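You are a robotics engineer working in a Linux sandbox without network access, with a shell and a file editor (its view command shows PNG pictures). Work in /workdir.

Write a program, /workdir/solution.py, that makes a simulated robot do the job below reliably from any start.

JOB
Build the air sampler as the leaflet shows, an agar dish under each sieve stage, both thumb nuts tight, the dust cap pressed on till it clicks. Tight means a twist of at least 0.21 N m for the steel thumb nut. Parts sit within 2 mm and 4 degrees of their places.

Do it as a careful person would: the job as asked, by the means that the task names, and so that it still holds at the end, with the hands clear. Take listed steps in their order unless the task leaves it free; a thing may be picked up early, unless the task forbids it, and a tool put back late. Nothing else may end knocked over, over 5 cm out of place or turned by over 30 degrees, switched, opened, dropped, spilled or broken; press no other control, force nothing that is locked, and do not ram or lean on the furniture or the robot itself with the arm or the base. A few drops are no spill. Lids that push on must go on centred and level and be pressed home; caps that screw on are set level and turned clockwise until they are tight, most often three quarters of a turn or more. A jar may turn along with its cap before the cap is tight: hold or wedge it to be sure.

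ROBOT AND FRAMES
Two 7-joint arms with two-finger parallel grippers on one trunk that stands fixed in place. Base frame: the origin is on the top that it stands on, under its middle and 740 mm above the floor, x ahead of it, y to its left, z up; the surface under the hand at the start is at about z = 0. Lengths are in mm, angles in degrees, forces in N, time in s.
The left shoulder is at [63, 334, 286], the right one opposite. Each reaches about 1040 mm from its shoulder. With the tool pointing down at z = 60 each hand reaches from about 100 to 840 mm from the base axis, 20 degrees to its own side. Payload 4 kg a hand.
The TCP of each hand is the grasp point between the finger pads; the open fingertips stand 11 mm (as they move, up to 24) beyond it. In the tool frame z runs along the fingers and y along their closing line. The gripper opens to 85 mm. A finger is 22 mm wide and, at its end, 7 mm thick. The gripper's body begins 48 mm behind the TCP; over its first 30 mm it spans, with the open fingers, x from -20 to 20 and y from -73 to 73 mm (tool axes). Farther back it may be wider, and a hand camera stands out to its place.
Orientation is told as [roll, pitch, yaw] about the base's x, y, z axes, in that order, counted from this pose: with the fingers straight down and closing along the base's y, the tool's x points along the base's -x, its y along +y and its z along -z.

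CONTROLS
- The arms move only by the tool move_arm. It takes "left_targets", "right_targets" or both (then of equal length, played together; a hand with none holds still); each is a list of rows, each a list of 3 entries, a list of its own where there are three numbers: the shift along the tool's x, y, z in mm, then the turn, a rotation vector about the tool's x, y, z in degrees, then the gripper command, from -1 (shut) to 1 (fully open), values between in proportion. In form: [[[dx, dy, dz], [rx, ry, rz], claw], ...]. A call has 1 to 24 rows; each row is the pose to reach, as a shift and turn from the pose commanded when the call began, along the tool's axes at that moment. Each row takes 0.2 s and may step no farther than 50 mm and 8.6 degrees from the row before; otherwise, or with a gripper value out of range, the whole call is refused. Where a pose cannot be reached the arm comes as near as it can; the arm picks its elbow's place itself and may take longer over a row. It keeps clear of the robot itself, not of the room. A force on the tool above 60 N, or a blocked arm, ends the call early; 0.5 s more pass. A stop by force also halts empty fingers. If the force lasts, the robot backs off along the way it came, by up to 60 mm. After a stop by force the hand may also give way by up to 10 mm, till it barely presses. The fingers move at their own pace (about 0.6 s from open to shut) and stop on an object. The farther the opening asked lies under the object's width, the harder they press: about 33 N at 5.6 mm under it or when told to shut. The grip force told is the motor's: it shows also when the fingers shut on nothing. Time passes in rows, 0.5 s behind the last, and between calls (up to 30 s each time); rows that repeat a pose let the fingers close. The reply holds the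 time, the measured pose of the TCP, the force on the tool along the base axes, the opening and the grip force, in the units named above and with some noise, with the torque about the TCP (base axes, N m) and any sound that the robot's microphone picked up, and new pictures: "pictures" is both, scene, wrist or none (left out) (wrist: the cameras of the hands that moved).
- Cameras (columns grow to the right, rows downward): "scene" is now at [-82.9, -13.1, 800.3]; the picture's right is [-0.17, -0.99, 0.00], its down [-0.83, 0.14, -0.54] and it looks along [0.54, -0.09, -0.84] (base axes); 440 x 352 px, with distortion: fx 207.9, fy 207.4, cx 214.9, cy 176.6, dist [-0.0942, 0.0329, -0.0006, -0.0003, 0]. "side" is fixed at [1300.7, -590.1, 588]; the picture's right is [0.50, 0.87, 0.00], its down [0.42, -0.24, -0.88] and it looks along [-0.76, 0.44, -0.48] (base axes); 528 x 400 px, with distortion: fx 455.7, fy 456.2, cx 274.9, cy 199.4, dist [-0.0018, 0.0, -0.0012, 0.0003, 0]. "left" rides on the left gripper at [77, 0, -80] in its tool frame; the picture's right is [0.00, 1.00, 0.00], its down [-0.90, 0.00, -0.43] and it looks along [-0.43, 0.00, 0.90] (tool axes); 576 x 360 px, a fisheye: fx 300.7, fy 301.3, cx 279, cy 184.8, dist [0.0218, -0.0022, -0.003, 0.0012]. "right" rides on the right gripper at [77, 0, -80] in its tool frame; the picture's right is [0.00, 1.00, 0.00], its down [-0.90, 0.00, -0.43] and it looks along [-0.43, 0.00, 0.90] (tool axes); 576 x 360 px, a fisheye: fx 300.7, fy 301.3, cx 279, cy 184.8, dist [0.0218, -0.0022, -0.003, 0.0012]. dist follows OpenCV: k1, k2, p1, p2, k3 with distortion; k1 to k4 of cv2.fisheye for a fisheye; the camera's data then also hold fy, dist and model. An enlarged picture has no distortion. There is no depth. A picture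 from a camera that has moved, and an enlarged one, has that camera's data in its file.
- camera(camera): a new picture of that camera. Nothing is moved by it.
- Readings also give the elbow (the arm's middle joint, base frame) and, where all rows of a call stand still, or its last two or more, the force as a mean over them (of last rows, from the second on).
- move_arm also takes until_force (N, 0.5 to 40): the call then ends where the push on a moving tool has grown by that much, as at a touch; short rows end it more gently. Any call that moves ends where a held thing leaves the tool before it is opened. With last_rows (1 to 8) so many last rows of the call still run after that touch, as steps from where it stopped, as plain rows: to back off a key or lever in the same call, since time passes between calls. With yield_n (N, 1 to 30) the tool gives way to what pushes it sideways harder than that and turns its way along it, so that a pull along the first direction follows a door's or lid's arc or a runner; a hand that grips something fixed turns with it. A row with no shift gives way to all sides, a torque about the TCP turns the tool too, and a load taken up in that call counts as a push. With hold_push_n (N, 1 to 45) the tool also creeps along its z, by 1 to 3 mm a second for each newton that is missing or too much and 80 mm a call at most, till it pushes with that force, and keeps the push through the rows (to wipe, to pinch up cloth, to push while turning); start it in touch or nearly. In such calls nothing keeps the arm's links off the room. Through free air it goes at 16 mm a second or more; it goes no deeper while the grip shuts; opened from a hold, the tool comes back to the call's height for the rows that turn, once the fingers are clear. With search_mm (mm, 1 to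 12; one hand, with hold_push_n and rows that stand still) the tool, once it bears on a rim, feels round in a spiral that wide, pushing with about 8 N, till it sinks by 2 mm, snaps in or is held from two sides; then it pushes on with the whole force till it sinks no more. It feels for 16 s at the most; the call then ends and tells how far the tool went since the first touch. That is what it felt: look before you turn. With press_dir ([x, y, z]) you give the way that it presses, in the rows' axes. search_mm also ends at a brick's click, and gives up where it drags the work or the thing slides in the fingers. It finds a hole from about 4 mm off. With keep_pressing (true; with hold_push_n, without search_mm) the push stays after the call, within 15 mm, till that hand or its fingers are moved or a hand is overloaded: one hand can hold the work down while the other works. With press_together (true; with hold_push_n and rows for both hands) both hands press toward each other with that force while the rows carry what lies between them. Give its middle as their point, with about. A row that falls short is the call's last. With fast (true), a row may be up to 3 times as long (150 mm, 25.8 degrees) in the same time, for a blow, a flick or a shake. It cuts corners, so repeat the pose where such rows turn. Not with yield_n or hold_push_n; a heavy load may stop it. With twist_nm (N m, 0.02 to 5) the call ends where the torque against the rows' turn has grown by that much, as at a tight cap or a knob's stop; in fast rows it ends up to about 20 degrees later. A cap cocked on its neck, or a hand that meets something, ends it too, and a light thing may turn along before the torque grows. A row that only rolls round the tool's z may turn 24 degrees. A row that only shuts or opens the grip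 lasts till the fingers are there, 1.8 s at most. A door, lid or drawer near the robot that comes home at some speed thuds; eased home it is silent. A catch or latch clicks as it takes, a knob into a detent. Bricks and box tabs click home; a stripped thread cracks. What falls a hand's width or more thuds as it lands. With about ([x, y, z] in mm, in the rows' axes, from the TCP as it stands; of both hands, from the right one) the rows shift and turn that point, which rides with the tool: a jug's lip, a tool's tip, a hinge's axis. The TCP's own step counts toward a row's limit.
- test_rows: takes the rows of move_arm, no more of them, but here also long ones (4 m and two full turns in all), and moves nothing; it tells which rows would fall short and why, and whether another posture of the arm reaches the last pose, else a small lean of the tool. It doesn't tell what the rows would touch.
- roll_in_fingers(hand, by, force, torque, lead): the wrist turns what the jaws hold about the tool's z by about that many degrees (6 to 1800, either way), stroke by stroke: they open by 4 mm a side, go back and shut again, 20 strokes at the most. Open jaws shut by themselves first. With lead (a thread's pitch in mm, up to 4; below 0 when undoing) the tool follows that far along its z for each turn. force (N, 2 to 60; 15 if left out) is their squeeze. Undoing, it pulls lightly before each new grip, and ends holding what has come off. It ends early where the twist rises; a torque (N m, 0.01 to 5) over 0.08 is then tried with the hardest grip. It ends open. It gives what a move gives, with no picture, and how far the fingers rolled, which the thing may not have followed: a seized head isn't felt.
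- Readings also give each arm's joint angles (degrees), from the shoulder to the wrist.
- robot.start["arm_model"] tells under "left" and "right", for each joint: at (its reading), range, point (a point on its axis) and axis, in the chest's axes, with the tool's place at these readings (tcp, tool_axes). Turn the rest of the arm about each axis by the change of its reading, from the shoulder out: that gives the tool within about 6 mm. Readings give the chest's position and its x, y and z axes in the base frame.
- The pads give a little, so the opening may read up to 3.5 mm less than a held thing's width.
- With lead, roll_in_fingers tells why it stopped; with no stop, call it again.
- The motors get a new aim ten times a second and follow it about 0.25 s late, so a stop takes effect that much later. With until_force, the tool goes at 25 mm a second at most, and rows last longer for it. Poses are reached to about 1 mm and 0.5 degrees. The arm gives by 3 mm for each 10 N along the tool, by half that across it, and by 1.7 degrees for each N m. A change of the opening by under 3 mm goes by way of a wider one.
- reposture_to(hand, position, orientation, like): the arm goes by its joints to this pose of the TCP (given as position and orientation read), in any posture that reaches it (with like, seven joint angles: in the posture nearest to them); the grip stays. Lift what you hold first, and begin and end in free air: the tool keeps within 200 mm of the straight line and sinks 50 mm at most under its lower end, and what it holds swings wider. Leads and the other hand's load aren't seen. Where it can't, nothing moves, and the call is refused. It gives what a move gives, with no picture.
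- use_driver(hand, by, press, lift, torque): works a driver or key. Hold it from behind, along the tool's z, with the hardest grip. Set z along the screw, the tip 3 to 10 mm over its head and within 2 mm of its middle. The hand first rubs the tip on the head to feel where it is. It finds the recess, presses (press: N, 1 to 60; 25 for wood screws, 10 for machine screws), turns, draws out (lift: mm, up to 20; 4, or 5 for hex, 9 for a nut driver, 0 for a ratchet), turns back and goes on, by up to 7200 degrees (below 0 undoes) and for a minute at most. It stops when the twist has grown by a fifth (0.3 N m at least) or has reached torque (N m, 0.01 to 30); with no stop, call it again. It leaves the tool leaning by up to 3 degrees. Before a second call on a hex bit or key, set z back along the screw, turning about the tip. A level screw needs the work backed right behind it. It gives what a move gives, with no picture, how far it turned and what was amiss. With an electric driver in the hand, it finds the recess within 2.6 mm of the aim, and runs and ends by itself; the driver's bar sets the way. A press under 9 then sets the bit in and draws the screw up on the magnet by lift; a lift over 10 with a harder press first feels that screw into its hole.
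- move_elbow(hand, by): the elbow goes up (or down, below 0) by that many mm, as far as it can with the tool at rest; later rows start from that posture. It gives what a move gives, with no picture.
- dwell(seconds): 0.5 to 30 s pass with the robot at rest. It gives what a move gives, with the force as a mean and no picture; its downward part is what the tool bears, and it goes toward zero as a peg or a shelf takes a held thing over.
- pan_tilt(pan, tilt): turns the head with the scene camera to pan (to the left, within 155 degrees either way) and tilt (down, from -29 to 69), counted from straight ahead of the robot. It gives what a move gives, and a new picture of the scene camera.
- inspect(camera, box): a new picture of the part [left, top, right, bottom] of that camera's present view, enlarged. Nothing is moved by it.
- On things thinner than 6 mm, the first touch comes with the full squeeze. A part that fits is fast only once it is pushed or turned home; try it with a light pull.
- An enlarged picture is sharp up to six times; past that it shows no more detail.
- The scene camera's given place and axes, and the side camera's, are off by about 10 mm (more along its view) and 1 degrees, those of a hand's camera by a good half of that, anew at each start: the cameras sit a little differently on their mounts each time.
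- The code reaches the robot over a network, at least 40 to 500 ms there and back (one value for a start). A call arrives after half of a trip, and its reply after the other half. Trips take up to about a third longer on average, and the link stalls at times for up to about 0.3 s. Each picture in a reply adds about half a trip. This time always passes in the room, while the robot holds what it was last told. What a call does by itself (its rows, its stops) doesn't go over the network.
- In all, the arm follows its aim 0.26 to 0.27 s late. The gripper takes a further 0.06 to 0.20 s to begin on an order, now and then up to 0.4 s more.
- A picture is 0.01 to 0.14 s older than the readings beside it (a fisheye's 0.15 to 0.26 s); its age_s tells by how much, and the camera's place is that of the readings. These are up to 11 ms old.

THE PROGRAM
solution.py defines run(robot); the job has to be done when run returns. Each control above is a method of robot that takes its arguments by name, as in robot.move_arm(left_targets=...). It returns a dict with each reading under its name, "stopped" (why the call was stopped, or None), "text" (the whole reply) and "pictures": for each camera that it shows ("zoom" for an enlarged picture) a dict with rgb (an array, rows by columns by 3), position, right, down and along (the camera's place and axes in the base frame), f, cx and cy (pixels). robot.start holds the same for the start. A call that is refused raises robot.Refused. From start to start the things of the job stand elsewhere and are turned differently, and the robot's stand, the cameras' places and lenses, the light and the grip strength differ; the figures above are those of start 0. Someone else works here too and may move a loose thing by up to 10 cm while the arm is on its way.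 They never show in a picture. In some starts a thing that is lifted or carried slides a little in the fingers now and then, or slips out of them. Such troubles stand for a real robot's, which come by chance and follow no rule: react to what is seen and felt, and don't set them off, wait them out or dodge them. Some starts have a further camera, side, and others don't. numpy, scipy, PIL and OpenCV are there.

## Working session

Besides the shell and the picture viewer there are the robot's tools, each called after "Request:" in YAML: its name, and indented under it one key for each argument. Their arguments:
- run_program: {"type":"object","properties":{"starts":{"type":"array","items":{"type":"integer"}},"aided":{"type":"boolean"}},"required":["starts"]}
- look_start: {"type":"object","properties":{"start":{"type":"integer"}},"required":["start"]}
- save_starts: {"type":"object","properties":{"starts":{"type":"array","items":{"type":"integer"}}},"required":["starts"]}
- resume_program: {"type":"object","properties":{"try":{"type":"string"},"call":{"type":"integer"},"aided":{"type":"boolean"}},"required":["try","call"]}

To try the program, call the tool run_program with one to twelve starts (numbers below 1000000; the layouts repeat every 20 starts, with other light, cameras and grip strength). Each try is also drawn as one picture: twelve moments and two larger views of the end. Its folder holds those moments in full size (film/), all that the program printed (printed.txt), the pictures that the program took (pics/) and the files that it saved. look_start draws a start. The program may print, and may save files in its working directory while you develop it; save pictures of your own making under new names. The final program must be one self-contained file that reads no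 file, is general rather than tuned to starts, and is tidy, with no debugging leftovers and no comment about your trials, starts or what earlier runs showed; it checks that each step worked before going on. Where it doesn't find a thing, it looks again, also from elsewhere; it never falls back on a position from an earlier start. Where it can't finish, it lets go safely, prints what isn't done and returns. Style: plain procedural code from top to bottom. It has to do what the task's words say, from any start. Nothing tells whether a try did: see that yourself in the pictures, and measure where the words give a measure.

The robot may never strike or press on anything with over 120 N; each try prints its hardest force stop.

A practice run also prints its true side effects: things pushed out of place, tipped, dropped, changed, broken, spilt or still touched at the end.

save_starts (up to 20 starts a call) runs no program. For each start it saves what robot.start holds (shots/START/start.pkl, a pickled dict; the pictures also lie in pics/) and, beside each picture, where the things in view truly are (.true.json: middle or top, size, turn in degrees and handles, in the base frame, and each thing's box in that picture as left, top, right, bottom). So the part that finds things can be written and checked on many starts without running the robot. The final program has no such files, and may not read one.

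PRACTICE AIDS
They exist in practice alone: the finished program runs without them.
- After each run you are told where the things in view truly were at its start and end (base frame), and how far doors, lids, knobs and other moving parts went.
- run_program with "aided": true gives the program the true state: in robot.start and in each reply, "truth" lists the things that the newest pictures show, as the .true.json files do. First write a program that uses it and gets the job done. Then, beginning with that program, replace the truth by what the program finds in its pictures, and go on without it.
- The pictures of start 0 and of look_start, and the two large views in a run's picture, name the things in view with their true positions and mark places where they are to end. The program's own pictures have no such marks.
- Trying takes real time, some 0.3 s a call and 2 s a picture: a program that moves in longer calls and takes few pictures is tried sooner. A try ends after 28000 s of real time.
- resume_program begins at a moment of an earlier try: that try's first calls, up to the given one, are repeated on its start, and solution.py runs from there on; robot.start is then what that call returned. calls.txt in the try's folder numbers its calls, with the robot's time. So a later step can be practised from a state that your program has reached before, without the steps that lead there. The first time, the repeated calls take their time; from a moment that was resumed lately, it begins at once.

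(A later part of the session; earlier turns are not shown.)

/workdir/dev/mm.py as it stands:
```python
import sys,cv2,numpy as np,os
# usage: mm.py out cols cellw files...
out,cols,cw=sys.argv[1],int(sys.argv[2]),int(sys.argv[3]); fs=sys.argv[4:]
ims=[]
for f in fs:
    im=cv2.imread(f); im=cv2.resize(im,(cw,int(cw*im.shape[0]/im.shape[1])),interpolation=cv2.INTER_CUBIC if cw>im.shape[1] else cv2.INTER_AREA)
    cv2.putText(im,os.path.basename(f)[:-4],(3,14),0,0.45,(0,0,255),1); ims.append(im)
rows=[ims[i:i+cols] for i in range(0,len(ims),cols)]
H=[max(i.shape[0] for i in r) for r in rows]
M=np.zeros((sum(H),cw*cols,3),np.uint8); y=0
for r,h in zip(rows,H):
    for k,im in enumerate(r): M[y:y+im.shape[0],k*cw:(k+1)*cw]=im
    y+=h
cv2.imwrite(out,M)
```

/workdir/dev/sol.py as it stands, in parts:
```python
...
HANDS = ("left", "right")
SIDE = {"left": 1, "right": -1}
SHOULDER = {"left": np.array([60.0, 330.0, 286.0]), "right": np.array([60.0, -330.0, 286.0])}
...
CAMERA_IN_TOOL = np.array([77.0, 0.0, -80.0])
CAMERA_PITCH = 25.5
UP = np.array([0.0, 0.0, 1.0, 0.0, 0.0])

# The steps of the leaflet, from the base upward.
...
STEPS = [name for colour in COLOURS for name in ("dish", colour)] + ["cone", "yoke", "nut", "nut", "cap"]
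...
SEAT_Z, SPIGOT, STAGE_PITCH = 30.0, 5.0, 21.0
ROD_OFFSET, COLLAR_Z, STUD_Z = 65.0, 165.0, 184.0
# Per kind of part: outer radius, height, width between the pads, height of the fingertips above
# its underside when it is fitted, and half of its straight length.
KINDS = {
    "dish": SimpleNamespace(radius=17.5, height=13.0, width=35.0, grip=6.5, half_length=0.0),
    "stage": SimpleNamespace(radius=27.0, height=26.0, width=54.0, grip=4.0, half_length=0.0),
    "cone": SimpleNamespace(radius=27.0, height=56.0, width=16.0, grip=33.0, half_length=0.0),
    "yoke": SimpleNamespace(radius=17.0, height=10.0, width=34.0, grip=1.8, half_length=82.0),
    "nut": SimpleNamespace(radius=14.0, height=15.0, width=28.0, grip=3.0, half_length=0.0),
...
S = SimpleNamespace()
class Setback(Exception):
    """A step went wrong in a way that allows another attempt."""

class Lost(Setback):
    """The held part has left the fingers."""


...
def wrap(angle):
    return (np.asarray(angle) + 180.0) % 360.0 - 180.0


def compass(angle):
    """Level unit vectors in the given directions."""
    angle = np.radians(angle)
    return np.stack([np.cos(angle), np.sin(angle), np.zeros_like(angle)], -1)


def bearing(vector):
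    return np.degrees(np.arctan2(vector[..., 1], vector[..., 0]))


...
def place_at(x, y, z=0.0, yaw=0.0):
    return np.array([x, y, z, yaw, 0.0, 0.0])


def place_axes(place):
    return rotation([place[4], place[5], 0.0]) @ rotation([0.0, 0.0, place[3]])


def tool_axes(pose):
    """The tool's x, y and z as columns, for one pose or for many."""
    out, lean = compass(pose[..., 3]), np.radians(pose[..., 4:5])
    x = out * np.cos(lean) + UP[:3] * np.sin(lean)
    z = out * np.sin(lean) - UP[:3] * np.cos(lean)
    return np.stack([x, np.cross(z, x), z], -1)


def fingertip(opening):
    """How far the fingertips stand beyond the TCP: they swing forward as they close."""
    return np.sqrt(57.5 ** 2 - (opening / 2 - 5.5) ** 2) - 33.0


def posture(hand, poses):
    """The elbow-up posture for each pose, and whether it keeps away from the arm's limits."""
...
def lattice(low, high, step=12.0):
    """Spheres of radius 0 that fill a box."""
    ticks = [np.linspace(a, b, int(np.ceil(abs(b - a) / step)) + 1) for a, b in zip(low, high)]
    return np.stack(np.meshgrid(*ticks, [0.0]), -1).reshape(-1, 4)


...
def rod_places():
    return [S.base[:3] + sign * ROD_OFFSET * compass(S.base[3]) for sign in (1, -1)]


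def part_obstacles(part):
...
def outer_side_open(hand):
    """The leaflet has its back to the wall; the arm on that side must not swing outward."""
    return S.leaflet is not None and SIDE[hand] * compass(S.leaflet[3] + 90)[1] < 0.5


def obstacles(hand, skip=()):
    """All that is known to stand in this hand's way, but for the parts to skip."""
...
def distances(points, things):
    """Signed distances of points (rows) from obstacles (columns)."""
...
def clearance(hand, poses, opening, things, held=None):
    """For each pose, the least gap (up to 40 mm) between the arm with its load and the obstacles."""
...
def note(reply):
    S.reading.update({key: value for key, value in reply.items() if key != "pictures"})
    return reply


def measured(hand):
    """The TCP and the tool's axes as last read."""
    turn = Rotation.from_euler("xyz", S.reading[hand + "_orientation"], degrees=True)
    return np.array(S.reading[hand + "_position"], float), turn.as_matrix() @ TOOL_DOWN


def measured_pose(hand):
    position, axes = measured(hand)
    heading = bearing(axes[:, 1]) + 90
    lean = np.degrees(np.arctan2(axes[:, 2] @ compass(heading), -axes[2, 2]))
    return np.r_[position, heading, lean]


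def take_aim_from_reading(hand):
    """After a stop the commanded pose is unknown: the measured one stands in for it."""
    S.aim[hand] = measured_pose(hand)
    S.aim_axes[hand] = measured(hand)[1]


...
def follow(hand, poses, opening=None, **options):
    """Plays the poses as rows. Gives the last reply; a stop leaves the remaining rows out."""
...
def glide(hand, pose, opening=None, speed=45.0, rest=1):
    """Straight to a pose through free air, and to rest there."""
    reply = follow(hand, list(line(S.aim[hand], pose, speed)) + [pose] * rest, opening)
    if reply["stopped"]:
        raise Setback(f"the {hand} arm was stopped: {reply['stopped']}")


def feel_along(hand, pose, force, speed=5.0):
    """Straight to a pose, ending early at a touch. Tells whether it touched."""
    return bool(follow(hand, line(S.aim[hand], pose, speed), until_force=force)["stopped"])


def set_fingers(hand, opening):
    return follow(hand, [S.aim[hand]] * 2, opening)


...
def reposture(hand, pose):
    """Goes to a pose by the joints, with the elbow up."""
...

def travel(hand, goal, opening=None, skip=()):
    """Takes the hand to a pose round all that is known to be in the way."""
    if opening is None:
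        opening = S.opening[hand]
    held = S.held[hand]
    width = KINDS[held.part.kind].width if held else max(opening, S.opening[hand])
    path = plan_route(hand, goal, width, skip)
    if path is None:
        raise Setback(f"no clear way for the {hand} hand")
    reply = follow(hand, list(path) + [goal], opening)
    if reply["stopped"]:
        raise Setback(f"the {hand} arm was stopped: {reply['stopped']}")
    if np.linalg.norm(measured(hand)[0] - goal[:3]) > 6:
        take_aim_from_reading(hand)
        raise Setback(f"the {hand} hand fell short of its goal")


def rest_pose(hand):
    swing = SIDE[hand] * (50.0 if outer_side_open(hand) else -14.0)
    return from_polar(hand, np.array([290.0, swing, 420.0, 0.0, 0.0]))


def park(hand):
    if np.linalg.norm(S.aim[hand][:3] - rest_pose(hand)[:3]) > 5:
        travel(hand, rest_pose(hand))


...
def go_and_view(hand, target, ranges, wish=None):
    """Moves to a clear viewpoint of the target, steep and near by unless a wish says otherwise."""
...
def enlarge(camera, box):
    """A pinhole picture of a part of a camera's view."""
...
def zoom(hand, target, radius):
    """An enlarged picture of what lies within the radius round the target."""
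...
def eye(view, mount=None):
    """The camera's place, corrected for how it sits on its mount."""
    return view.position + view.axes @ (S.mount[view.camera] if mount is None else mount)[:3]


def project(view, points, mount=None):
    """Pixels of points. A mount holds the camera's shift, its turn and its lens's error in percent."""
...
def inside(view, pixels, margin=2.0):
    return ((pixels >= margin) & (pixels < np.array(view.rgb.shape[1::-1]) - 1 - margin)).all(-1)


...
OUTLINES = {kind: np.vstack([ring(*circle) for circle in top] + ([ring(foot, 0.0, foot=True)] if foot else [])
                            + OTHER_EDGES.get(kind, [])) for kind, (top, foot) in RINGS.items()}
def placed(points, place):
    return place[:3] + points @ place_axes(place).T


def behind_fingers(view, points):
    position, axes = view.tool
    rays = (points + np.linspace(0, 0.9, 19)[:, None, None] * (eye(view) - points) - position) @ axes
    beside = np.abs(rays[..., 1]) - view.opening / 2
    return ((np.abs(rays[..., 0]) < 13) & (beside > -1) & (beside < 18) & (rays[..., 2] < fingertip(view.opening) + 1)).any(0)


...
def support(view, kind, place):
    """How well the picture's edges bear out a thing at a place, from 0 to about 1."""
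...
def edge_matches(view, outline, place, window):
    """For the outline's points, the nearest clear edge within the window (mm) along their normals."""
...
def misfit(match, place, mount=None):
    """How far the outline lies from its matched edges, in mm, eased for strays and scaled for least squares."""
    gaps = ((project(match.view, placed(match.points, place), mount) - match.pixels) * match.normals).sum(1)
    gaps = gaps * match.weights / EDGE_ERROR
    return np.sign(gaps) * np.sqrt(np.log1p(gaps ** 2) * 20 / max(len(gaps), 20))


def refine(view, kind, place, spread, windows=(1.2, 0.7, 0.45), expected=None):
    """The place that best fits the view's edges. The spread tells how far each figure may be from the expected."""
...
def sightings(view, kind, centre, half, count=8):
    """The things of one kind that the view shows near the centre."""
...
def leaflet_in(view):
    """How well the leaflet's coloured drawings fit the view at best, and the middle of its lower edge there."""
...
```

```bash
cd /workdir; cat > dev/src/50_stock.py <<'E'
# ---------------------------------------------------------------- taking stock

def use(hand):
    """Gets the other arm out of this one's way."""
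    for other in HANDS:
        if other != hand:
            park(other)


def hidden(view, point, things):
    sight = eye(view) - point
    ray = point + np.arange(2.0, min(np.linalg.norm(sight) - 60, 300), 4.0)[:, None] * sight / np.linalg.norm(sight)
    return distances(ray, np.array(things)).min() < 0


def top_of(thing):
    return placed(UP[:3] * KINDS[thing.kind].height, thing.place)


def loose_parts():
    return [part for part in S.parts if not part.fitted]


def parts_in(view, centre, half):
    """The parts that the view shows on the bench; of two claims on one spot the stronger stands."""
    fixed = obstacles(view.camera, loose_parts())
    claims = [seen for kind in KINDS for seen in sightings(view, kind, centre, half, 3 if kind == "yoke" else 7)
              if seen.score > KINDS[kind].least and not hidden(view, top_of(seen), fixed)]
    kept = []
    for seen in sorted(claims, key=lambda claim: KINDS[claim.kind].least - claim.score):
        if not any(hidden(view, top_of(seen), part_obstacles(other)) or hidden(view, top_of(other), part_obstacles(seen))
                   for other in kept):
            kept.append(seen)
    return kept


def take_stock(hand, centre, radius):
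    """Takes a picture round the centre and brings the list of loose parts up to date with it."""
    centre = np.r_[centre[:2], 0.0]
    view = zoom(hand, centre, radius)
    seen, unseen = parts_in(view, centre, radius), loose_parts()
    for sighting in seen:
        known = [part for part in unseen if np.linalg.norm(part.place[:2] - sighting.place[:2]) < 18]
        part = next((part for part in known if part.kind == sighting.kind), None)
        if part is None:
            part = SimpleNamespace(kind=sighting.kind, fitted=False, failures=0)
            S.parts.append(part)
        part.name, part.place = sighting.name, sighting.place
        unseen = [other for other in unseen if other is not part]
        S.bench.append(part.place[:2])
    for part in unseen:
        top = top_of(part)
        in_view = (np.abs(top - centre)[:2].max() < radius - 5 and inside(view, project(view, top), 50)
                   and not behind_fingers(view, top[None])[0] and not hidden(view, top, obstacles(hand, [part])))
        if in_view and support(view, part.kind, part.place) < 0.7 * KINDS[part.kind].least:
            forget(part)


def forget(part):
    S.parts = [other for other in S.parts if other is not part]


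def missing():
    names = [part.name for part in S.parts]
    return [name for name in sorted(set(STEPS)) if names.count(name) < STEPS.count(name)]


def bench_spots(hand, around, shift=0.0):
    """The middles of the pictures that cover this hand's side of the bench, the nearest first."""
    spots = [np.array([x + shift, SIDE[hand] * (y + shift), 0.0]) for x in (40, 360, 680, 980) for y in (90, 400)]
    return sorted(spots, key=lambda spot: np.linalg.norm(spot[:2] - around[:2]))


def find_leaflet():
    height, width = np.shape(S.robot.start["pictures"]["scene"]["rgb"])[:2]
    best = (0.0, None)
    for pan, tilt in ((0, 69), (0, 45), (50, 60), (-50, 60), (140, 69), (-140, 69)):
        note(S.robot.pan_tilt(pan=pan, tilt=tilt))
        best = max(best, leaflet_in(enlarge("scene", (0, 0, width, height))), key=lambda found: found[0])
        if best[0] > 0.25:
            break
    if best[0] < 0.15:
        raise Setback("the leaflet is nowhere to be seen")
    S.leaflet = best[1]


def look_closer_at_leaflet(hand):
    middle = S.leaflet[:3] + 80 * compass(S.leaflet[3] + 90) + 160 * UP[:3]
    if np.linalg.norm(middle - S.base[:3]) < 420 and middle[0] > 0 and go_and_view(hand, middle, (380, 460)):
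        score, place = leaflet_in(zoom(hand, middle, 260))
        if score > 0.25 and np.linalg.norm(place[:2] - S.leaflet[:2]) < 60:
            S.leaflet = place


def base_in(view, centre, half):
    found = [seen for seen in sightings(view, "base", centre, half, 8 if half > 100 else 2) if seen.score > 0.42]
    return max(found, key=lambda seen: seen.score).place if found else None


def find_base():
    for shift in (0.0, -150.0):
        for hand in reversed(HANDS):
            use(hand)
            for spot in bench_spots(hand, np.array([380.0, 0.0]), shift):
                if go_and_view(hand, spot, (480, 600, 720)):
                    S.base = base_in(zoom(hand, spot, 300), spot, 300)
                    if S.base is not None:
                        return
    raise Setback("the sampler's base is nowhere to be seen")


def adjust_camera(hand, matches):
    """Solves for the camera's mount and the base's place from the edges matched in several views."""
    expected = np.r_[np.zeros(7), S.base[:2], 0.0, S.base[3]]
    spread = np.array([8, 8, 8, 1, 1, 1, 1, 30, 30, 0.3, 5])

    def residuals(values):
        gaps = [misfit(match, place_at(*values[7:]), values[:7]) for match in matches]
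        return np.concatenate(gaps + [(values - expected) / spread])

    def rough(values):
        return np.sign(residuals(values)) * np.sqrt(np.expm1(np.minimum(residuals(values) ** 2, 50)))

    values = np.r_[S.mount[hand], S.base[:4]]
    for function in (rough, residuals):
        values = least_squares(function, values, x_scale=spread, max_nfev=40).x
    S.mount[hand], S.base = values[:7], place_at(*values[7:])


def calibrate(hand):
    """Finds how the hand's camera sits on its mount, by looking at the base from several sides."""
    outward, views, matches = bearing(S.base[:3] - SHOULDER[hand]), [], []
    target = S.base[:3] + 60 * UP[:3]
    for turn, lean in ((-115, 0), (-45, 25), (0, 0), (45, 25), (115, 0)):
        def wish(poses, spans):
            return np.abs(wrap(poses[:, 3] - outward - turn)) + 0.7 * np.abs(poses[:, 4] - lean) + 0.2 * spans

        if go_and_view(hand, target, (270, 330, 400), wish):
            view = zoom(hand, target, 150)
            place = base_in(view, S.base, 35)
            if place is not None:
                place = refine(view, "base", place, (3, 3, 8, 1, 1, 1), (2.5, 1.5, 1.0))
                place[3] = S.base[3] + wrap(2 * (place[3] - S.base[3])) / 2
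                views.append(view)
                matches.append(edge_matches(view, OUTLINES["base"], place, 1.0))
    if len(views) < 3:
        raise Setback(f"the {hand} camera does not see the base from enough sides")
    adjust_camera(hand, matches)
    for window in (1.5, 0.8):
        adjust_camera(hand, [edge_matches(view, OUTLINES["base"], S.base, window) for view in views])
    S.calibration[hand] = views


def calibrate_close_up(hand):
    """Adds views of the base's ring from where the parts will be held."""
    views = S.calibration[hand]
    for heading in building_headings(hand)[::-1]:
        travel(hand, np.r_[S.base[:2], 78.0, heading, 0.0], 66.0)
        views.append(zoom(hand, S.base[:3] + (SEAT_Z + SPIGOT) * UP[:3], 42))
    for window in (1.2, 0.7, 0.45):
        adjust_camera(hand, [edge_matches(view, OUTLINES["base"], S.base, window if view in views[-4:] else 0.8)
                             for view in views])


def search(hand, shift=0.0):
    """Looks over the hand's side of the bench until no part is missing."""
    use(hand)
    if hand not in S.calibration:
        base = S.base
        try:
            calibrate(hand)
        finally:
            S.base = base
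    for spot in bench_spots(hand, S.base, shift):
        if missing() and go_and_view(hand, spot, (450, 560, 700)):
            take_stock(hand, spot, 290)


def search_everywhere(name=None):
    """Searches with both hands, and again from elsewhere, until the named part (or every part) is known."""
    for shift in (0.0, -160.0, 80.0):
        for hand in sorted(HANDS, key=lambda hand: hand != S.builder):
            if missing() if name is None else name in missing():
                try:
                    search(hand, shift)
                except Setback as setback:
                    print(setback)


E
cat > dev/src/60_handle.py <<'E'
# ---------------------------------------------------------------- picking up

def backed_off(poses, distance):
    return poses - distance * np.concatenate([tool_axes(poses)[..., 2], 0 * poses[..., :2]], -1)


def grasp_poses(part, headings, lean):
    """Poses with the pads on the part's axis and the fingers' lowest corner at its gripping height."""
    kind, side = KINDS[part.kind], -1 if lean < 0 else 1
    poses = np.c_[np.zeros((len(headings), 3)), headings, np.full(len(headings), lean)]
    axes = tool_axes(poses)
    corner = part.place[:3] + kind.grip * UP[:3] - side * 11 * max(1 - abs(lean) / 45, 0) ** 2 * compass(poses[:, 3])
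    poses[:, :3] = corner + side * 11 * axes[..., 0] - fingertip(kind.width) * axes[..., 2]
    return poses


def grasps(hand, part, lean, skew=0):
    """Clear grasps of the part with this lean, the roomiest first. Skew turns the fingers off the yoke's length."""
    kind, things = KINDS[part.kind], obstacles(hand, [part])
    headings = np.arange(0.0, 360, 10)
    if kind.half_length:
        headings = part.place[3] + np.unique([skew, -skew, 180 + skew, 180 - skew])
    width = kind.width / np.cos(np.radians(skew)) + 22 * np.tan(np.radians(skew))
    found = []
    for pose in grasp_poses(part, headings, lean):
        way = np.array([backed_off(pose, distance) for distance in (0, 20, 45, LOOK_BACK)] + [pose + 45 * UP])
        arm = posture(hand, way)
        if not arm.good.all():
            continue
        for opening in (width + 16, width + 8):
            gap = clearance(hand, way, opening, things).min()
            if gap > 4:
                merit = min(gap, 25) + opening - width - 0.06 * arm.turned[0]
                found.append(SimpleNamespace(hand=hand, pose=pose, opening=opening, skew=skew, merit=merit))
                break
    return sorted(found, key=lambda grasp: -grasp.merit)


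def grasp_choices(part):
    """Grasps by preference: upright by the building hand, else leaning as little as may be."""
    skews = (0, 15, 30, 42) if KINDS[part.kind].half_length else (0,)
    options = [(hand, lean, skew) for hand in HANDS for lean in (0, 8, -8, 16, -16, 24, -24, 32, -32, 40, 48, 55) for skew in skews]

    def effort(option):
        hand, lean, skew = option
        return abs(lean) + skew + (0 if hand == S.builder else 10 if outer_side_open(hand) else 200)

    for hand, lean, skew in sorted(options, key=effort):
        yield from grasps(hand, part, lean, skew)[:3]


def approach(part):
    """Brings a hand to where it looks down its fingers at the part, and gives the grasp."""
    for _, grasp in zip(range(6), grasp_choices(part)):
        if grasp.hand not in S.calibration:
            search(grasp.hand)
        use(grasp.hand)
        try:
            travel(grasp.hand, backed_off(grasp.pose, LOOK_BACK), 85.0)
            return grasp
        except Blocked:
            continue
    raise Setback(f"the {part.name} cannot be reached")


def hold_as_placed(hand, part, place):
    position, axes = measured(hand)
    S.held[hand] = SimpleNamespace(part=part, origin=(place[:3] - position) @ axes, axes=axes.T @ place_axes(place))


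def held_place(hand):
    held, (position, axes) = S.held[hand], measured(hand)
    turned = axes @ held.axes
    upright = turned[:, 2]
    return np.r_[position + axes @ held.origin, bearing(turned[:, 0]), np.degrees(np.arcsin([-upright[1], upright[0]]))]


def locate(hand, part, reach):
    """Measures the part's place in a close picture. Tells whether it is within reach of where it was thought."""
    kind = KINDS[part.kind]
    view = zoom(hand, part.place[:3] + kind.height / 2 * UP[:3], max(kind.radius, kind.half_length, kind.height / 2) + 14)
    found = [seen for seen in sightings(view, part.kind, part.place, reach, 2) if seen.name == part.name]
    places = [refine(view, part.kind, seen.place, (1, 1, 0, 1 if kind.half_length else 0, 0, 0)) for seen in found]
    places = [place for place in places if support(view, part.kind, place) > 0.7 * kind.least]
    if places:
        part.place = max(places, key=lambda place: support(view, part.kind, place))
    return bool(places)


def pick_up(part):
    """Takes the part off the bench and gives the hand that holds it."""
    grasp, kind = approach(part), KINDS[part.kind]
    hand, heading, lean = grasp.hand, grasp.pose[3], grasp.pose[4]
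    if part.place[2] == 0:
        take_stock(hand, part.place, 125)
    choices = grasps(hand, part, lean, grasp.skew) if any(other is part for other in S.parts) else []
    choices = [choice for choice in choices if abs(wrap(choice.pose[3] - heading)) < 25]
    if not choices:
        raise Moved(f"the {part.name} is not where it was")
    grasp, yaw = choices[0], part.place[3]
    glide(hand, backed_off(grasp.pose, 34 if part.kind != "cone" else 40), grasp.opening)
    if not locate(hand, part, 6):
        raise Moved(f"the {part.name} is not where it was")
    heading = grasp.pose[3] + (wrap(2 * (part.place[3] - yaw)) / 2 if kind.half_length else 0)
    pose = grasp_poses(part, [heading], lean)[0]
    settle(hand, backed_off(pose, kind.height - kind.grip + 6))
    if feel_along(hand, pose, 7.0, 3.0):
        raise Setback(f"the fingers met something on the way to the {part.name}")
    width = set_fingers(hand, kind.width - 7)[hand + "_gripper_width"]
    if not -4 < width - kind.width < (12 if grasp.skew else 2):
        raise Setback(f"the fingers closed to {width:.0f} mm on the {part.name}")
    place = part.place + [0, 0, 0, wrap(2 * (heading - part.place[3])) / 2 if kind.half_length else 0, 0, 0]
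    hold_as_placed(hand, part, place)
    S.held[hand].origin[1] = 0.0
    forget(part)
    glide(hand, pose + 30 * UP, speed=12.0, rest=0)
    return hand


# ---------------------------------------------------------------- putting down

def look_at_load(hand):
    """Measures how the part sits between the fingers now."""
    part, expected = S.held[hand].part, held_place(hand)
    kind = KINDS[part.kind]
    view = zoom(hand, expected[:3] + kind.height / 2 * UP[:3], max(kind.radius, kind.half_length, kind.height / 2) + 14)
    spread = (1.0, 1.0, 0.5, 1.0 if kind.half_length else 0, 1.0, 1.0)
    place = refine(view, part.kind, expected, spread)
    hold_as_placed(hand, part, place)


def carry_pose(held, spot, heading):
    """The pose that holds the part upright with its underside at the spot."""
    upright = held.axes[:, 2]
    lean = np.degrees(np.arctan2(upright[0], -upright[2]))
    pose = np.r_[0.0, 0.0, 0.0, heading, lean if abs(lean) > 1.0 else 0.0]
    pose[:3] = spot[:3] - tool_axes(pose) @ held.origin
    return pose


def release(hand, rise):
    """Opens the fingers a little and lifts them off the part."""
    part = S.held[hand].part
    part.place = held_place(hand)
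    S.held[hand] = None
    S.parts.append(part)
    set_fingers(hand, S.reading[hand + "_gripper_width"] + 14)
    glide(hand, S.aim[hand] + rise * UP, speed=15.0)
    return part


def free_spots(hand):
    """Poses that put the held part on a free piece of bench where the building hand can take it upright."""
    held, things = S.held[hand], obstacles(hand)
    kind = KINDS[held.part.kind]
    spots = lattice((-100, -600, 0), (900, 600, 0), 25)[:, :3]
    spots = spots[Delaunay(np.array(S.bench)).find_simplex(spots[:, :2]) >= 0]
    room = distances(spots + 5 * UP[:3], things).min(1) - max(kind.radius, kind.half_length)
    costs = (0.15 * np.abs(np.linalg.norm(spots - SHOULDER[S.builder] * [1, 1, 0], axis=1) - 430)
             + 0.03 * np.linalg.norm(spots - S.aim[hand][:3], axis=1) - np.minimum(room, 55))
    for spot in spots[np.argsort(costs)][np.sort(np.flatnonzero(room[np.argsort(costs)] > 8))][:150]:
        for turn in (0, 30, -30, 60, -60, 90, -90):
            pose = carry_pose(held, spot, bearing(spot - SHOULDER[hand]) + turn)
            way = np.array([pose, pose + 60 * UP])
            if posture(hand, way).good.all() and clearance(hand, way, kind.width + 14, things, held).min() > 10:
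                there = SimpleNamespace(kind=held.part.kind, place=place_at(*spot, pose[3]))
                if hand != S.builder or grasps(S.builder, there, 0):
                    yield spot, pose[3]
                    break


def set_aside(hand):
    """Puts the held part down on the bench."""
    for _, (spot, heading) in zip(range(5), free_spots(hand)):
        try:
            travel(hand, carry_pose(S.held[hand], spot + 25 * UP[:3], heading))
        except Blocked:
            continue
        look_at_load(hand)
        glide(hand, carry_pose(S.held[hand], spot + 6 * UP[:3], heading), speed=10.0, rest=0)
        feel_along(hand, carry_pose(S.held[hand], spot - 4 * UP[:3], heading), 3.0, 1.0)
        part = release(hand, 45)
        part.place = place_at(*part.place[:2], yaw=part.place[3])
        return part
    raise Setback("there is no free spot on the bench")


# ---------------------------------------------------------------- building

def building_headings(hand):
    """The headings in which the hand fits down between the tie rods, the easiest first."""
    headings = S.base[3] + np.array([40.0, -40.0, 140.0, -140.0])
    arms = [posture(hand, np.array([np.r_[S.base[:2], z, heading, 0] for z in (50, 150, 250)])) for heading in headings]
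    return [headings[i] for i in np.argsort([arm.turned[0] for arm in arms]) if arms[i].good.all()]


def seat_for(kind):
    """Where the next part of this kind belongs, how far above that it first meets something, and the hand's heading."""
    hand, fitted = S.builder, [part for part in S.parts if part.fitted]
    stages = [part for part in fitted if part.kind == "stage"]
    below = stages[-1].place if stages else S.base
    heading = building_headings(hand)[0]
    if kind in ("dish", "stage", "cone"):
        centre = below[:2] + np.clip(S.base[:2] - below[:2], -0.2, 0.2)
        return np.r_[centre, SEAT_Z + STAGE_PITCH * len(stages)], 5.0 if kind == "dish" else 13.0, heading
    cone = next(part for part in fitted if part.kind == "cone")
    along = min((S.base[3], S.base[3] + 180), key=lambda turn: posture(hand, np.r_[S.base[:2], 190, turn, 0]).turned)
    if kind == "yoke":
        return np.r_[(cone.place[:2] + S.base[:2]) / 2, COLLAR_Z], 26.0, along
    if kind == "nut":
        rod = rod_places()[sum(part.kind == "nut" for part in fitted)]
        return np.r_[rod[:2], COLLAR_Z + KINDS["yoke"].height], 9.0, bearing(rod - SHOULDER[hand])
    return np.r_[cone.place[:2], cone.place[2] + KINDS["cone"].height - 12], 12.0, heading


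def lower_onto(hand, seat, entry, heading, force):
    """Lowers the held part towards its seat, and gives the height above it at which it came to rest."""
    look_at_load(hand)
    pose = carry_pose(S.held[hand], seat, heading)
    settle(hand, pose + (entry + 2.5) * UP)
    feel_along(hand, pose - 1.2 * UP, force, 1.0)
    return held_place(hand)[2] - seat[2]


def put_in_place(hand):
    part = S.held[hand].part
    seat, entry, heading = seat_for(part.kind)
    travel(hand, carry_pose(S.held[hand], seat + (entry + 12) * UP[:3], heading))
    for turn in (None, 0, 180, 90, 270):
        nudge = 0 if turn is None else 1.2 * compass(heading + turn)
        if lower_onto(hand, seat + nudge, entry, heading, 8.0) < 1.8:
            break
        glide(hand, carry_pose(S.held[hand], seat + (entry + 12) * UP[:3], heading), speed=8.0)
    else:
        raise Setback(f"the {part.name} does not go into its place")
    release(hand, 36)
    part.place[2], part.place[4:] = seat[2], 0.0
    if not locate(hand, part, 4) or np.linalg.norm(part.place[:2] - seat[:2]) > 2:
        raise Setback(f"the {part.name} is not in its place")
    part.fitted = True


def fetch_and_fit(name):
    if name not in [part.name for part in loose_parts()]:
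        search_everywhere(name)
    parts = [part for part in loose_parts() if part.name == name]
    if not parts:
        raise Setback(f"no {name} is to be seen")
    part = min(parts, key=lambda part: np.linalg.norm(part.place[:2] - S.base[:2]) + 300 * part.failures)
    hand = pick_up(part)
    if hand != S.builder or S.aim[hand][4] != 0:
        hand = pick_up(set_aside(hand))
    put_in_place(hand)


E
python3 - <<'E'
p='/workdir/dev/src/10_head.py'; s=open(p).read()
for k,v in dict(dish=.42,stage=.45,cone=.42,yoke=.38,nut=.55,cap=.5).items():
    import re
    s=re.sub(r'("%s": SimpleNamespace\(.*half_length=[\d.]+)\)'%k,r'\1, least=%s)'%v,s)
s=s.replace("# its underside when it is fitted, and half of its straight length.","# its underside when it is fitted, half of its straight length, and the least support that shows it.")
s=s.replace("CAMERA_PITCH = 25.5\n","CAMERA_PITCH = 25.5\nLOOK_BACK = 115.0\n")
s=s.replace('''class Lost(Setback):''','''class Blocked(Setback):
    """No clear way was found, and nothing has moved."""


class Moved(Setback):
    """A part is no longer where it was seen."""


class Lost(Setback):''')
open(p,'w').write(s)
p='/workdir/dev/src/30_move.py'; s=open(p).read()
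s=s.replace('raise Setback(f"no clear way','raise Blocked(f"no clear way')
s=s.replace('''def feel_along(''','''def settle(hand, pose):
    """Glides to a pose and trims out what the reading shows to be left over."""
    glide(hand, pose, speed=10.0, rest=2)
    for _ in range(2):
        error = measured_pose(hand) - pose
        if np.linalg.norm(error[:2]) < 0.3 and np.abs(np.r_[error[2] / 2, wrap(error[3]), error[4]]).max() < 0.4:
            break
        take_aim_from_reading(hand)
        glide(hand, pose, rest=2)


def feel_along(''')
s=s.replace('''    return follow(hand, [S.aim[hand]] * 2, opening)''','''    return follow(hand, [S.aim[hand]] * 3, opening)''')
s=s.replace('''def travel(hand, goal, opening=None, skip=()):
    """Takes the hand to a pose round all that is known to be in the way."""
''','''def raise_elbow(hand):
    """The arm lets its elbow drift sideways; the planning counts on it being up."""
    wanted = posture(hand, S.aim[hand]).elbow
    if np.linalg.norm(wanted - S.reading[hand + "_elbow"]) > 110:
        note(S.robot.move_elbow(hand=hand, by=float(max(wanted[2] - S.reading[hand + "_elbow"][2], 10.0))))


def travel(hand, goal, opening=None, skip=()):
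    """Takes the hand to a pose round all that is known to be in the way."""
''')
s=s.replace('''        raise Setback(f"the {hand} hand fell short of its goal")
''','''        raise Setback(f"the {hand} hand fell short of its goal")
    raise_elbow(hand)
''')
open(p,'w').write(s)
E
cat > dev/src/90_run.py <<'E'
def begin(robot):
    S.robot, S.reading = robot, dict(robot.start)
    S.aim, S.aim_axes, S.opening = {}, {}, {hand: 85.0 for hand in HANDS}
    S.held = {hand: None for hand in HANDS}
    S.mount, S.calibration = {camera: np.zeros(7) for camera in (*HANDS, "scene")}, {}
    S.base, S.leaflet, S.parts, S.bench = None, None, [], [(0.0, 0.0)]
    for hand in HANDS:
        take_aim_from_reading(hand)
    for hand in HANDS:
        reposture(hand, rest_pose(hand))


def prepare():
    find_leaflet()
    find_base()
    able = [hand for hand in HANDS if building_headings(hand)]
    if not able:
        raise Setback("neither hand reaches the base")
    S.builder = min(able, key=lambda hand: abs(np.linalg.norm(S.base[:2] - SHOULDER[hand][:2]) - 430)
                    + 300 * (not outer_side_open(hand)))
    S.bench += [S.base[:2], S.leaflet[:2]]
    use(S.builder)
    calibrate(S.builder)
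    calibrate_close_up(S.builder)
    look_closer_at_leaflet(S.builder)
    search_everywhere()


E
cat > dev/hooks.py <<'E'


# ---- development hooks
import pickle,time,traceback,functools,os
np.set_printoptions(suppress=True,linewidth=220,precision=2)
LOG=[]; DEPTH=[0]
class Spy:
    def __init__(s,r): s.r=r; s.start=r.start; s.Refused=r.Refused; s.n=0; s.truth=[]
    def __getattr__(s,k):
        f=getattr(s.r,k)
        def g(**a):
            o=f(**a); s.n+=1
            if o.get('truth'): s.truth=o['truth']
            if k in('roll_in_fingers','move_elbow','dwell') or o.get('stopped') or any(x in a for x in('until_force','hold_push_n','twist_nm')) or 'sound' in o.get('text','').lower():
                h=a.get('hand') or ('left' if 'left_targets' in a else 'right')
                extra={x:y for x,y in o.items() if not x.startswith(('left_','right_','chest','head')) and x not in('pictures','text','truth','time_s','stopped')}
                print(f"   #{s.n} t{o.get('time_s')} {k}",{x:y for x,y in a.items() if 'targets' not in x},'stop:',o.get('stopped'),'p',o.get(h+'_position'),'F',o.get(h+'_contact_force'),'T',o.get(h+'_torque'),'w',o.get(h+'_gripper_width'),extra or '')
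                if k=='roll_in_fingers': print('      TEXT',o['text'][:400].replace('\n',' | '))
            return o
        return g
def true_near(kind,p):
    T=[t for t in S.robot.truth if kind in t['name']]
    if not T: return None
    t=min(T,key=lambda t:np.linalg.norm(np.array(t['centre'])-p[:3])); return np.r_[np.array(t['centre'])-[0,0,KINDS[kind].height/2]-p[:3],wrap(2*(t['yaw']-p[3]))/2 if kind=='yoke' else 0]
def hook(name,after):
    f=globals()[name]
    @functools.wraps(f)
    def g(*a,**k):
        o=f(*a,**k); after(o,*a,**k); return o
    globals()[name]=g
def say(*a): print(f"#{S.robot.n} t{S.reading['time_s']:.0f}",*a)
def _zoom(o,hand,target,radius):
    o.n=S.robot.n; LAST[0]=o
    LOG.append(dict(n=o.n,view={k:(v.astype('u1') if k=='rgb' else v) for k,v in vars(o).items()},target=np.array(target),radius=radius,mount=S.mount[hand].copy(),base=None if S.base is None else S.base.copy(),why=traceback.extract_stack()[-3].name,truth=S.robot.truth))
LAST=[None]
hook('zoom',_zoom)
hook('find_leaflet',lambda o:say('leaflet',S.leaflet[[0,1,3]]))
hook('look_closer_at_leaflet',lambda o,h:say('leaflet',S.leaflet[[0,1,3]]))
hook('find_base',lambda o:say('base',S.base[:4]))
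hook('calibrate',lambda o,h:say('calib',h,len(S.calibration[h]),S.mount[h],S.base[:4]))
hook('calibrate_close_up',lambda o,h:say('calib2',h,len(S.calibration[h]),S.mount[h],S.base[:4]))
hook('take_stock',lambda o,h,c,r:say('stock',h,c[:2].round(),r,len(S.parts),'missing',missing() if r>130 else ''))
hook('approach',lambda o,p:say('APPROACH',p.name,o.hand,o.pose.round(),'open',round(o.opening),'skew',o.skew,'merit',round(o.merit,1)))
def _loc(o,h,p,r):
    LOG[-1].update(kind=p.kind,place=p.place.copy(),ok=o); say('locate',p.name,o,p.place[:4],'sup',round(support(LAST[0],p.kind,p.place),2),'true-',true_near(p.kind,p.place))
hook('locate',_loc)
def _load(o,h):
    hd=S.held[h]; pl=held_place(h); LOG[-1].update(kind=hd.part.kind,place=pl); say('load',hd.origin,'up',np.degrees(hd.axes[:2,2]),'sup',round(support(LAST[0],hd.part.kind,pl),2),'true-',true_near(hd.part.kind,pl))
hook('look_at_load',_load)
hook('pick_up',lambda o,p:say('picked',S.held[o].origin,'w',S.reading[o+'_gripper_width'],'f',S.reading[o+'_gripper_force']))
hook('settle',lambda o,h,p:say('settle err',np.r_[(measured_pose(h)-p)[:3],wrap((measured_pose(h)-p)[3:])]))
hook('lower_onto',lambda o,h,seat,*a:say('lowered',round(o,2),'off',(held_place(h)[:2]-seat[:2]),'seat',seat))
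def dump():
    pickle.dump(LOG,open('log.pkl','wb')); print('cpu',round(time.process_time()),' '*2000)
E
cat > dev/t_1.py <<'E'
def run(robot):
    try:
        begin(Spy(robot)); prepare()
        for name in STEPS[:12]:
            fetch_and_fit(name)
    except Exception: traceback.print_exc(file=__import__('sys').stdout)
    dump()
E
cat > dev/build.sh <<'E'
#!/bin/bash
cd /workdir; cat dev/src/*.py > dev/sol.py; cat dev/sol.py ${1:+dev/hooks.py dev/$1} > solution.py; python3 -m py_compile solution.py && wc -l dev/sol.py; python3 -m pyflakes dev/sol.py 2>/dev/null
E
dev/build.sh t_1.py
```

```text
1287 dev/sol.py
```

Request:
run_program:
  starts: [0]
  aided: true

```text
start 0: the program ran to its end; ended at 51 s after 18 calls; force stops 0; side effects: none; picture: runs/008_start0/film.png
truly, at the start (base frame, mm): agar dish middle [376.0, -269.0, 7.0], turned 4.0 degrees; blue sieve stage middle [382.0, -169.0, 13.0], turned 137.0 degrees; agar dish middle [818.0, -157.0, 7.0], turned -12.0 degrees; green sieve stage middle [285.0, -156.0, 13.0], turned 27.0 degrees; agar dish middle [704.0, -190.0, 7.0], turned -173.0 degrees; yellow sieve stage middle [236.0, -319.0, 13.0], turned 104.0 degrees; agar dish middle [933.0, -51.0, 7.0], turned -35.0 degrees; orange sieve stage middle [117.0, -169.0, 13.0], turned -142.0 degrees; agar dish middle [728.0, -389.0, 7.0], turned -9.0 degrees; red sieve stage middle [552.0, -79.0, 13.0], turned -76.0 degrees; inlet cone middle [542.0, -282.0, 28.0], turned -34.0 degrees; black yoke middle [811.0, 42.0, 5.0], turned -85.0 degrees; steel thumb nut middle [714.0, -127.0, 8.0], turned -48.0 degrees; steel thumb nut middle [848.0, -316.0, 8.0], turned -48.0 degrees; white dust cap middle [736.0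, -277.0, 8.0], turned -37.0 degrees; sampler leaflet middle [405.0, 120.0, 133.0], turned 13.0 degrees
truly, at the end (base frame, mm): agar dish middle [376.0, -269.0, 7.0], turned 4.0 degrees; blue sieve stage middle [382.0, -169.0, 13.0], turned 137.0 degrees; agar dish middle [818.0, -157.0, 7.0], turned -12.0 degrees; green sieve stage middle [285.0, -156.0, 13.0], turned 27.0 degrees; agar dish middle [704.0, -190.0, 7.0], turned -173.0 degrees; yellow sieve stage middle [236.0, -319.0, 13.0], turned 104.0 degrees; agar dish middle [933.0, -51.0, 7.0], turned -35.0 degrees; orange sieve stage middle [117.0, -169.0, 13.0], turned -142.0 degrees; agar dish middle [728.0, -389.0, 7.0], turned -9.0 degrees; red sieve stage middle [552.0, -79.0, 13.0], turned -76.0 degrees; inlet cone middle [542.0, -282.0, 28.0], turned -34.0 degrees; black yoke middle [811.0, 42.0, 5.0], turned -85.0 degrees; steel thumb nut middle [714.0, -127.0, 8.0], turned -48.0 degrees; steel thumb nut middle [848.0, -316.0, 8.0], turned -48.0 degrees; white dust cap middle [736.0, -277.0, 8.0], turned -37.0 degrees; sampler leaflet middle [405.0, 120.0, 133.0], turned 13.0 degrees
ll last):
  File "solution.py", line 1344, in run
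    begin(Spy(robot)); prepare()
                       ~~~~~~~^^
  File "solution.py", line 1282, in prepare
    calibrate(S.builder)
    ~~~~~~~~~^^^^^^^^^^^
  File "solution.py", line 1316, in g
    o=f(*a,**k); after(o,*a,**k); return o
  File "solution.py", line 962, in calibrate
    raise Setback(f"the {hand} camera does not see the base from enough sides")
<run_path>.Setback: the right camera does not see the base from enough sides
cpu 8
```

```bash
cd /workdir; cut -c1-200 runs/008_start0/printed.txt | head -12; rm -f dev/a.png; python3 dev/mm.py dev/a.png 4 400 runs/008_start0/pics/*zoom.png; wc -l dev/src/*
```

```text
#4 t17 leaflet [408.   36.   12.5]
#6 t22 base [ 553.12 -197.81    0.     -0.4 ]
   #15 t46.1 move_elbow {'hand': 'right', 'by': 35.17423209989511} stop: None p [526.7, -242.7, 224.1] F [-0.5, 0.1, -0.5] T [-0.02, -0.02, -0.03] w 85.4 
Traceback (most recent call last):
  File "solution.py", line 1344, in run
    begin(Spy(robot)); prepare()
                       ~~~~~~~^^
  File "solution.py", line 1282, in prepare
    calibrate(S.builder)
    ~~~~~~~~~^^^^^^^^^^^
  File "solution.py", line 1316, in g
    o=f(*a,**k); after(o,*a,**k); return o
```

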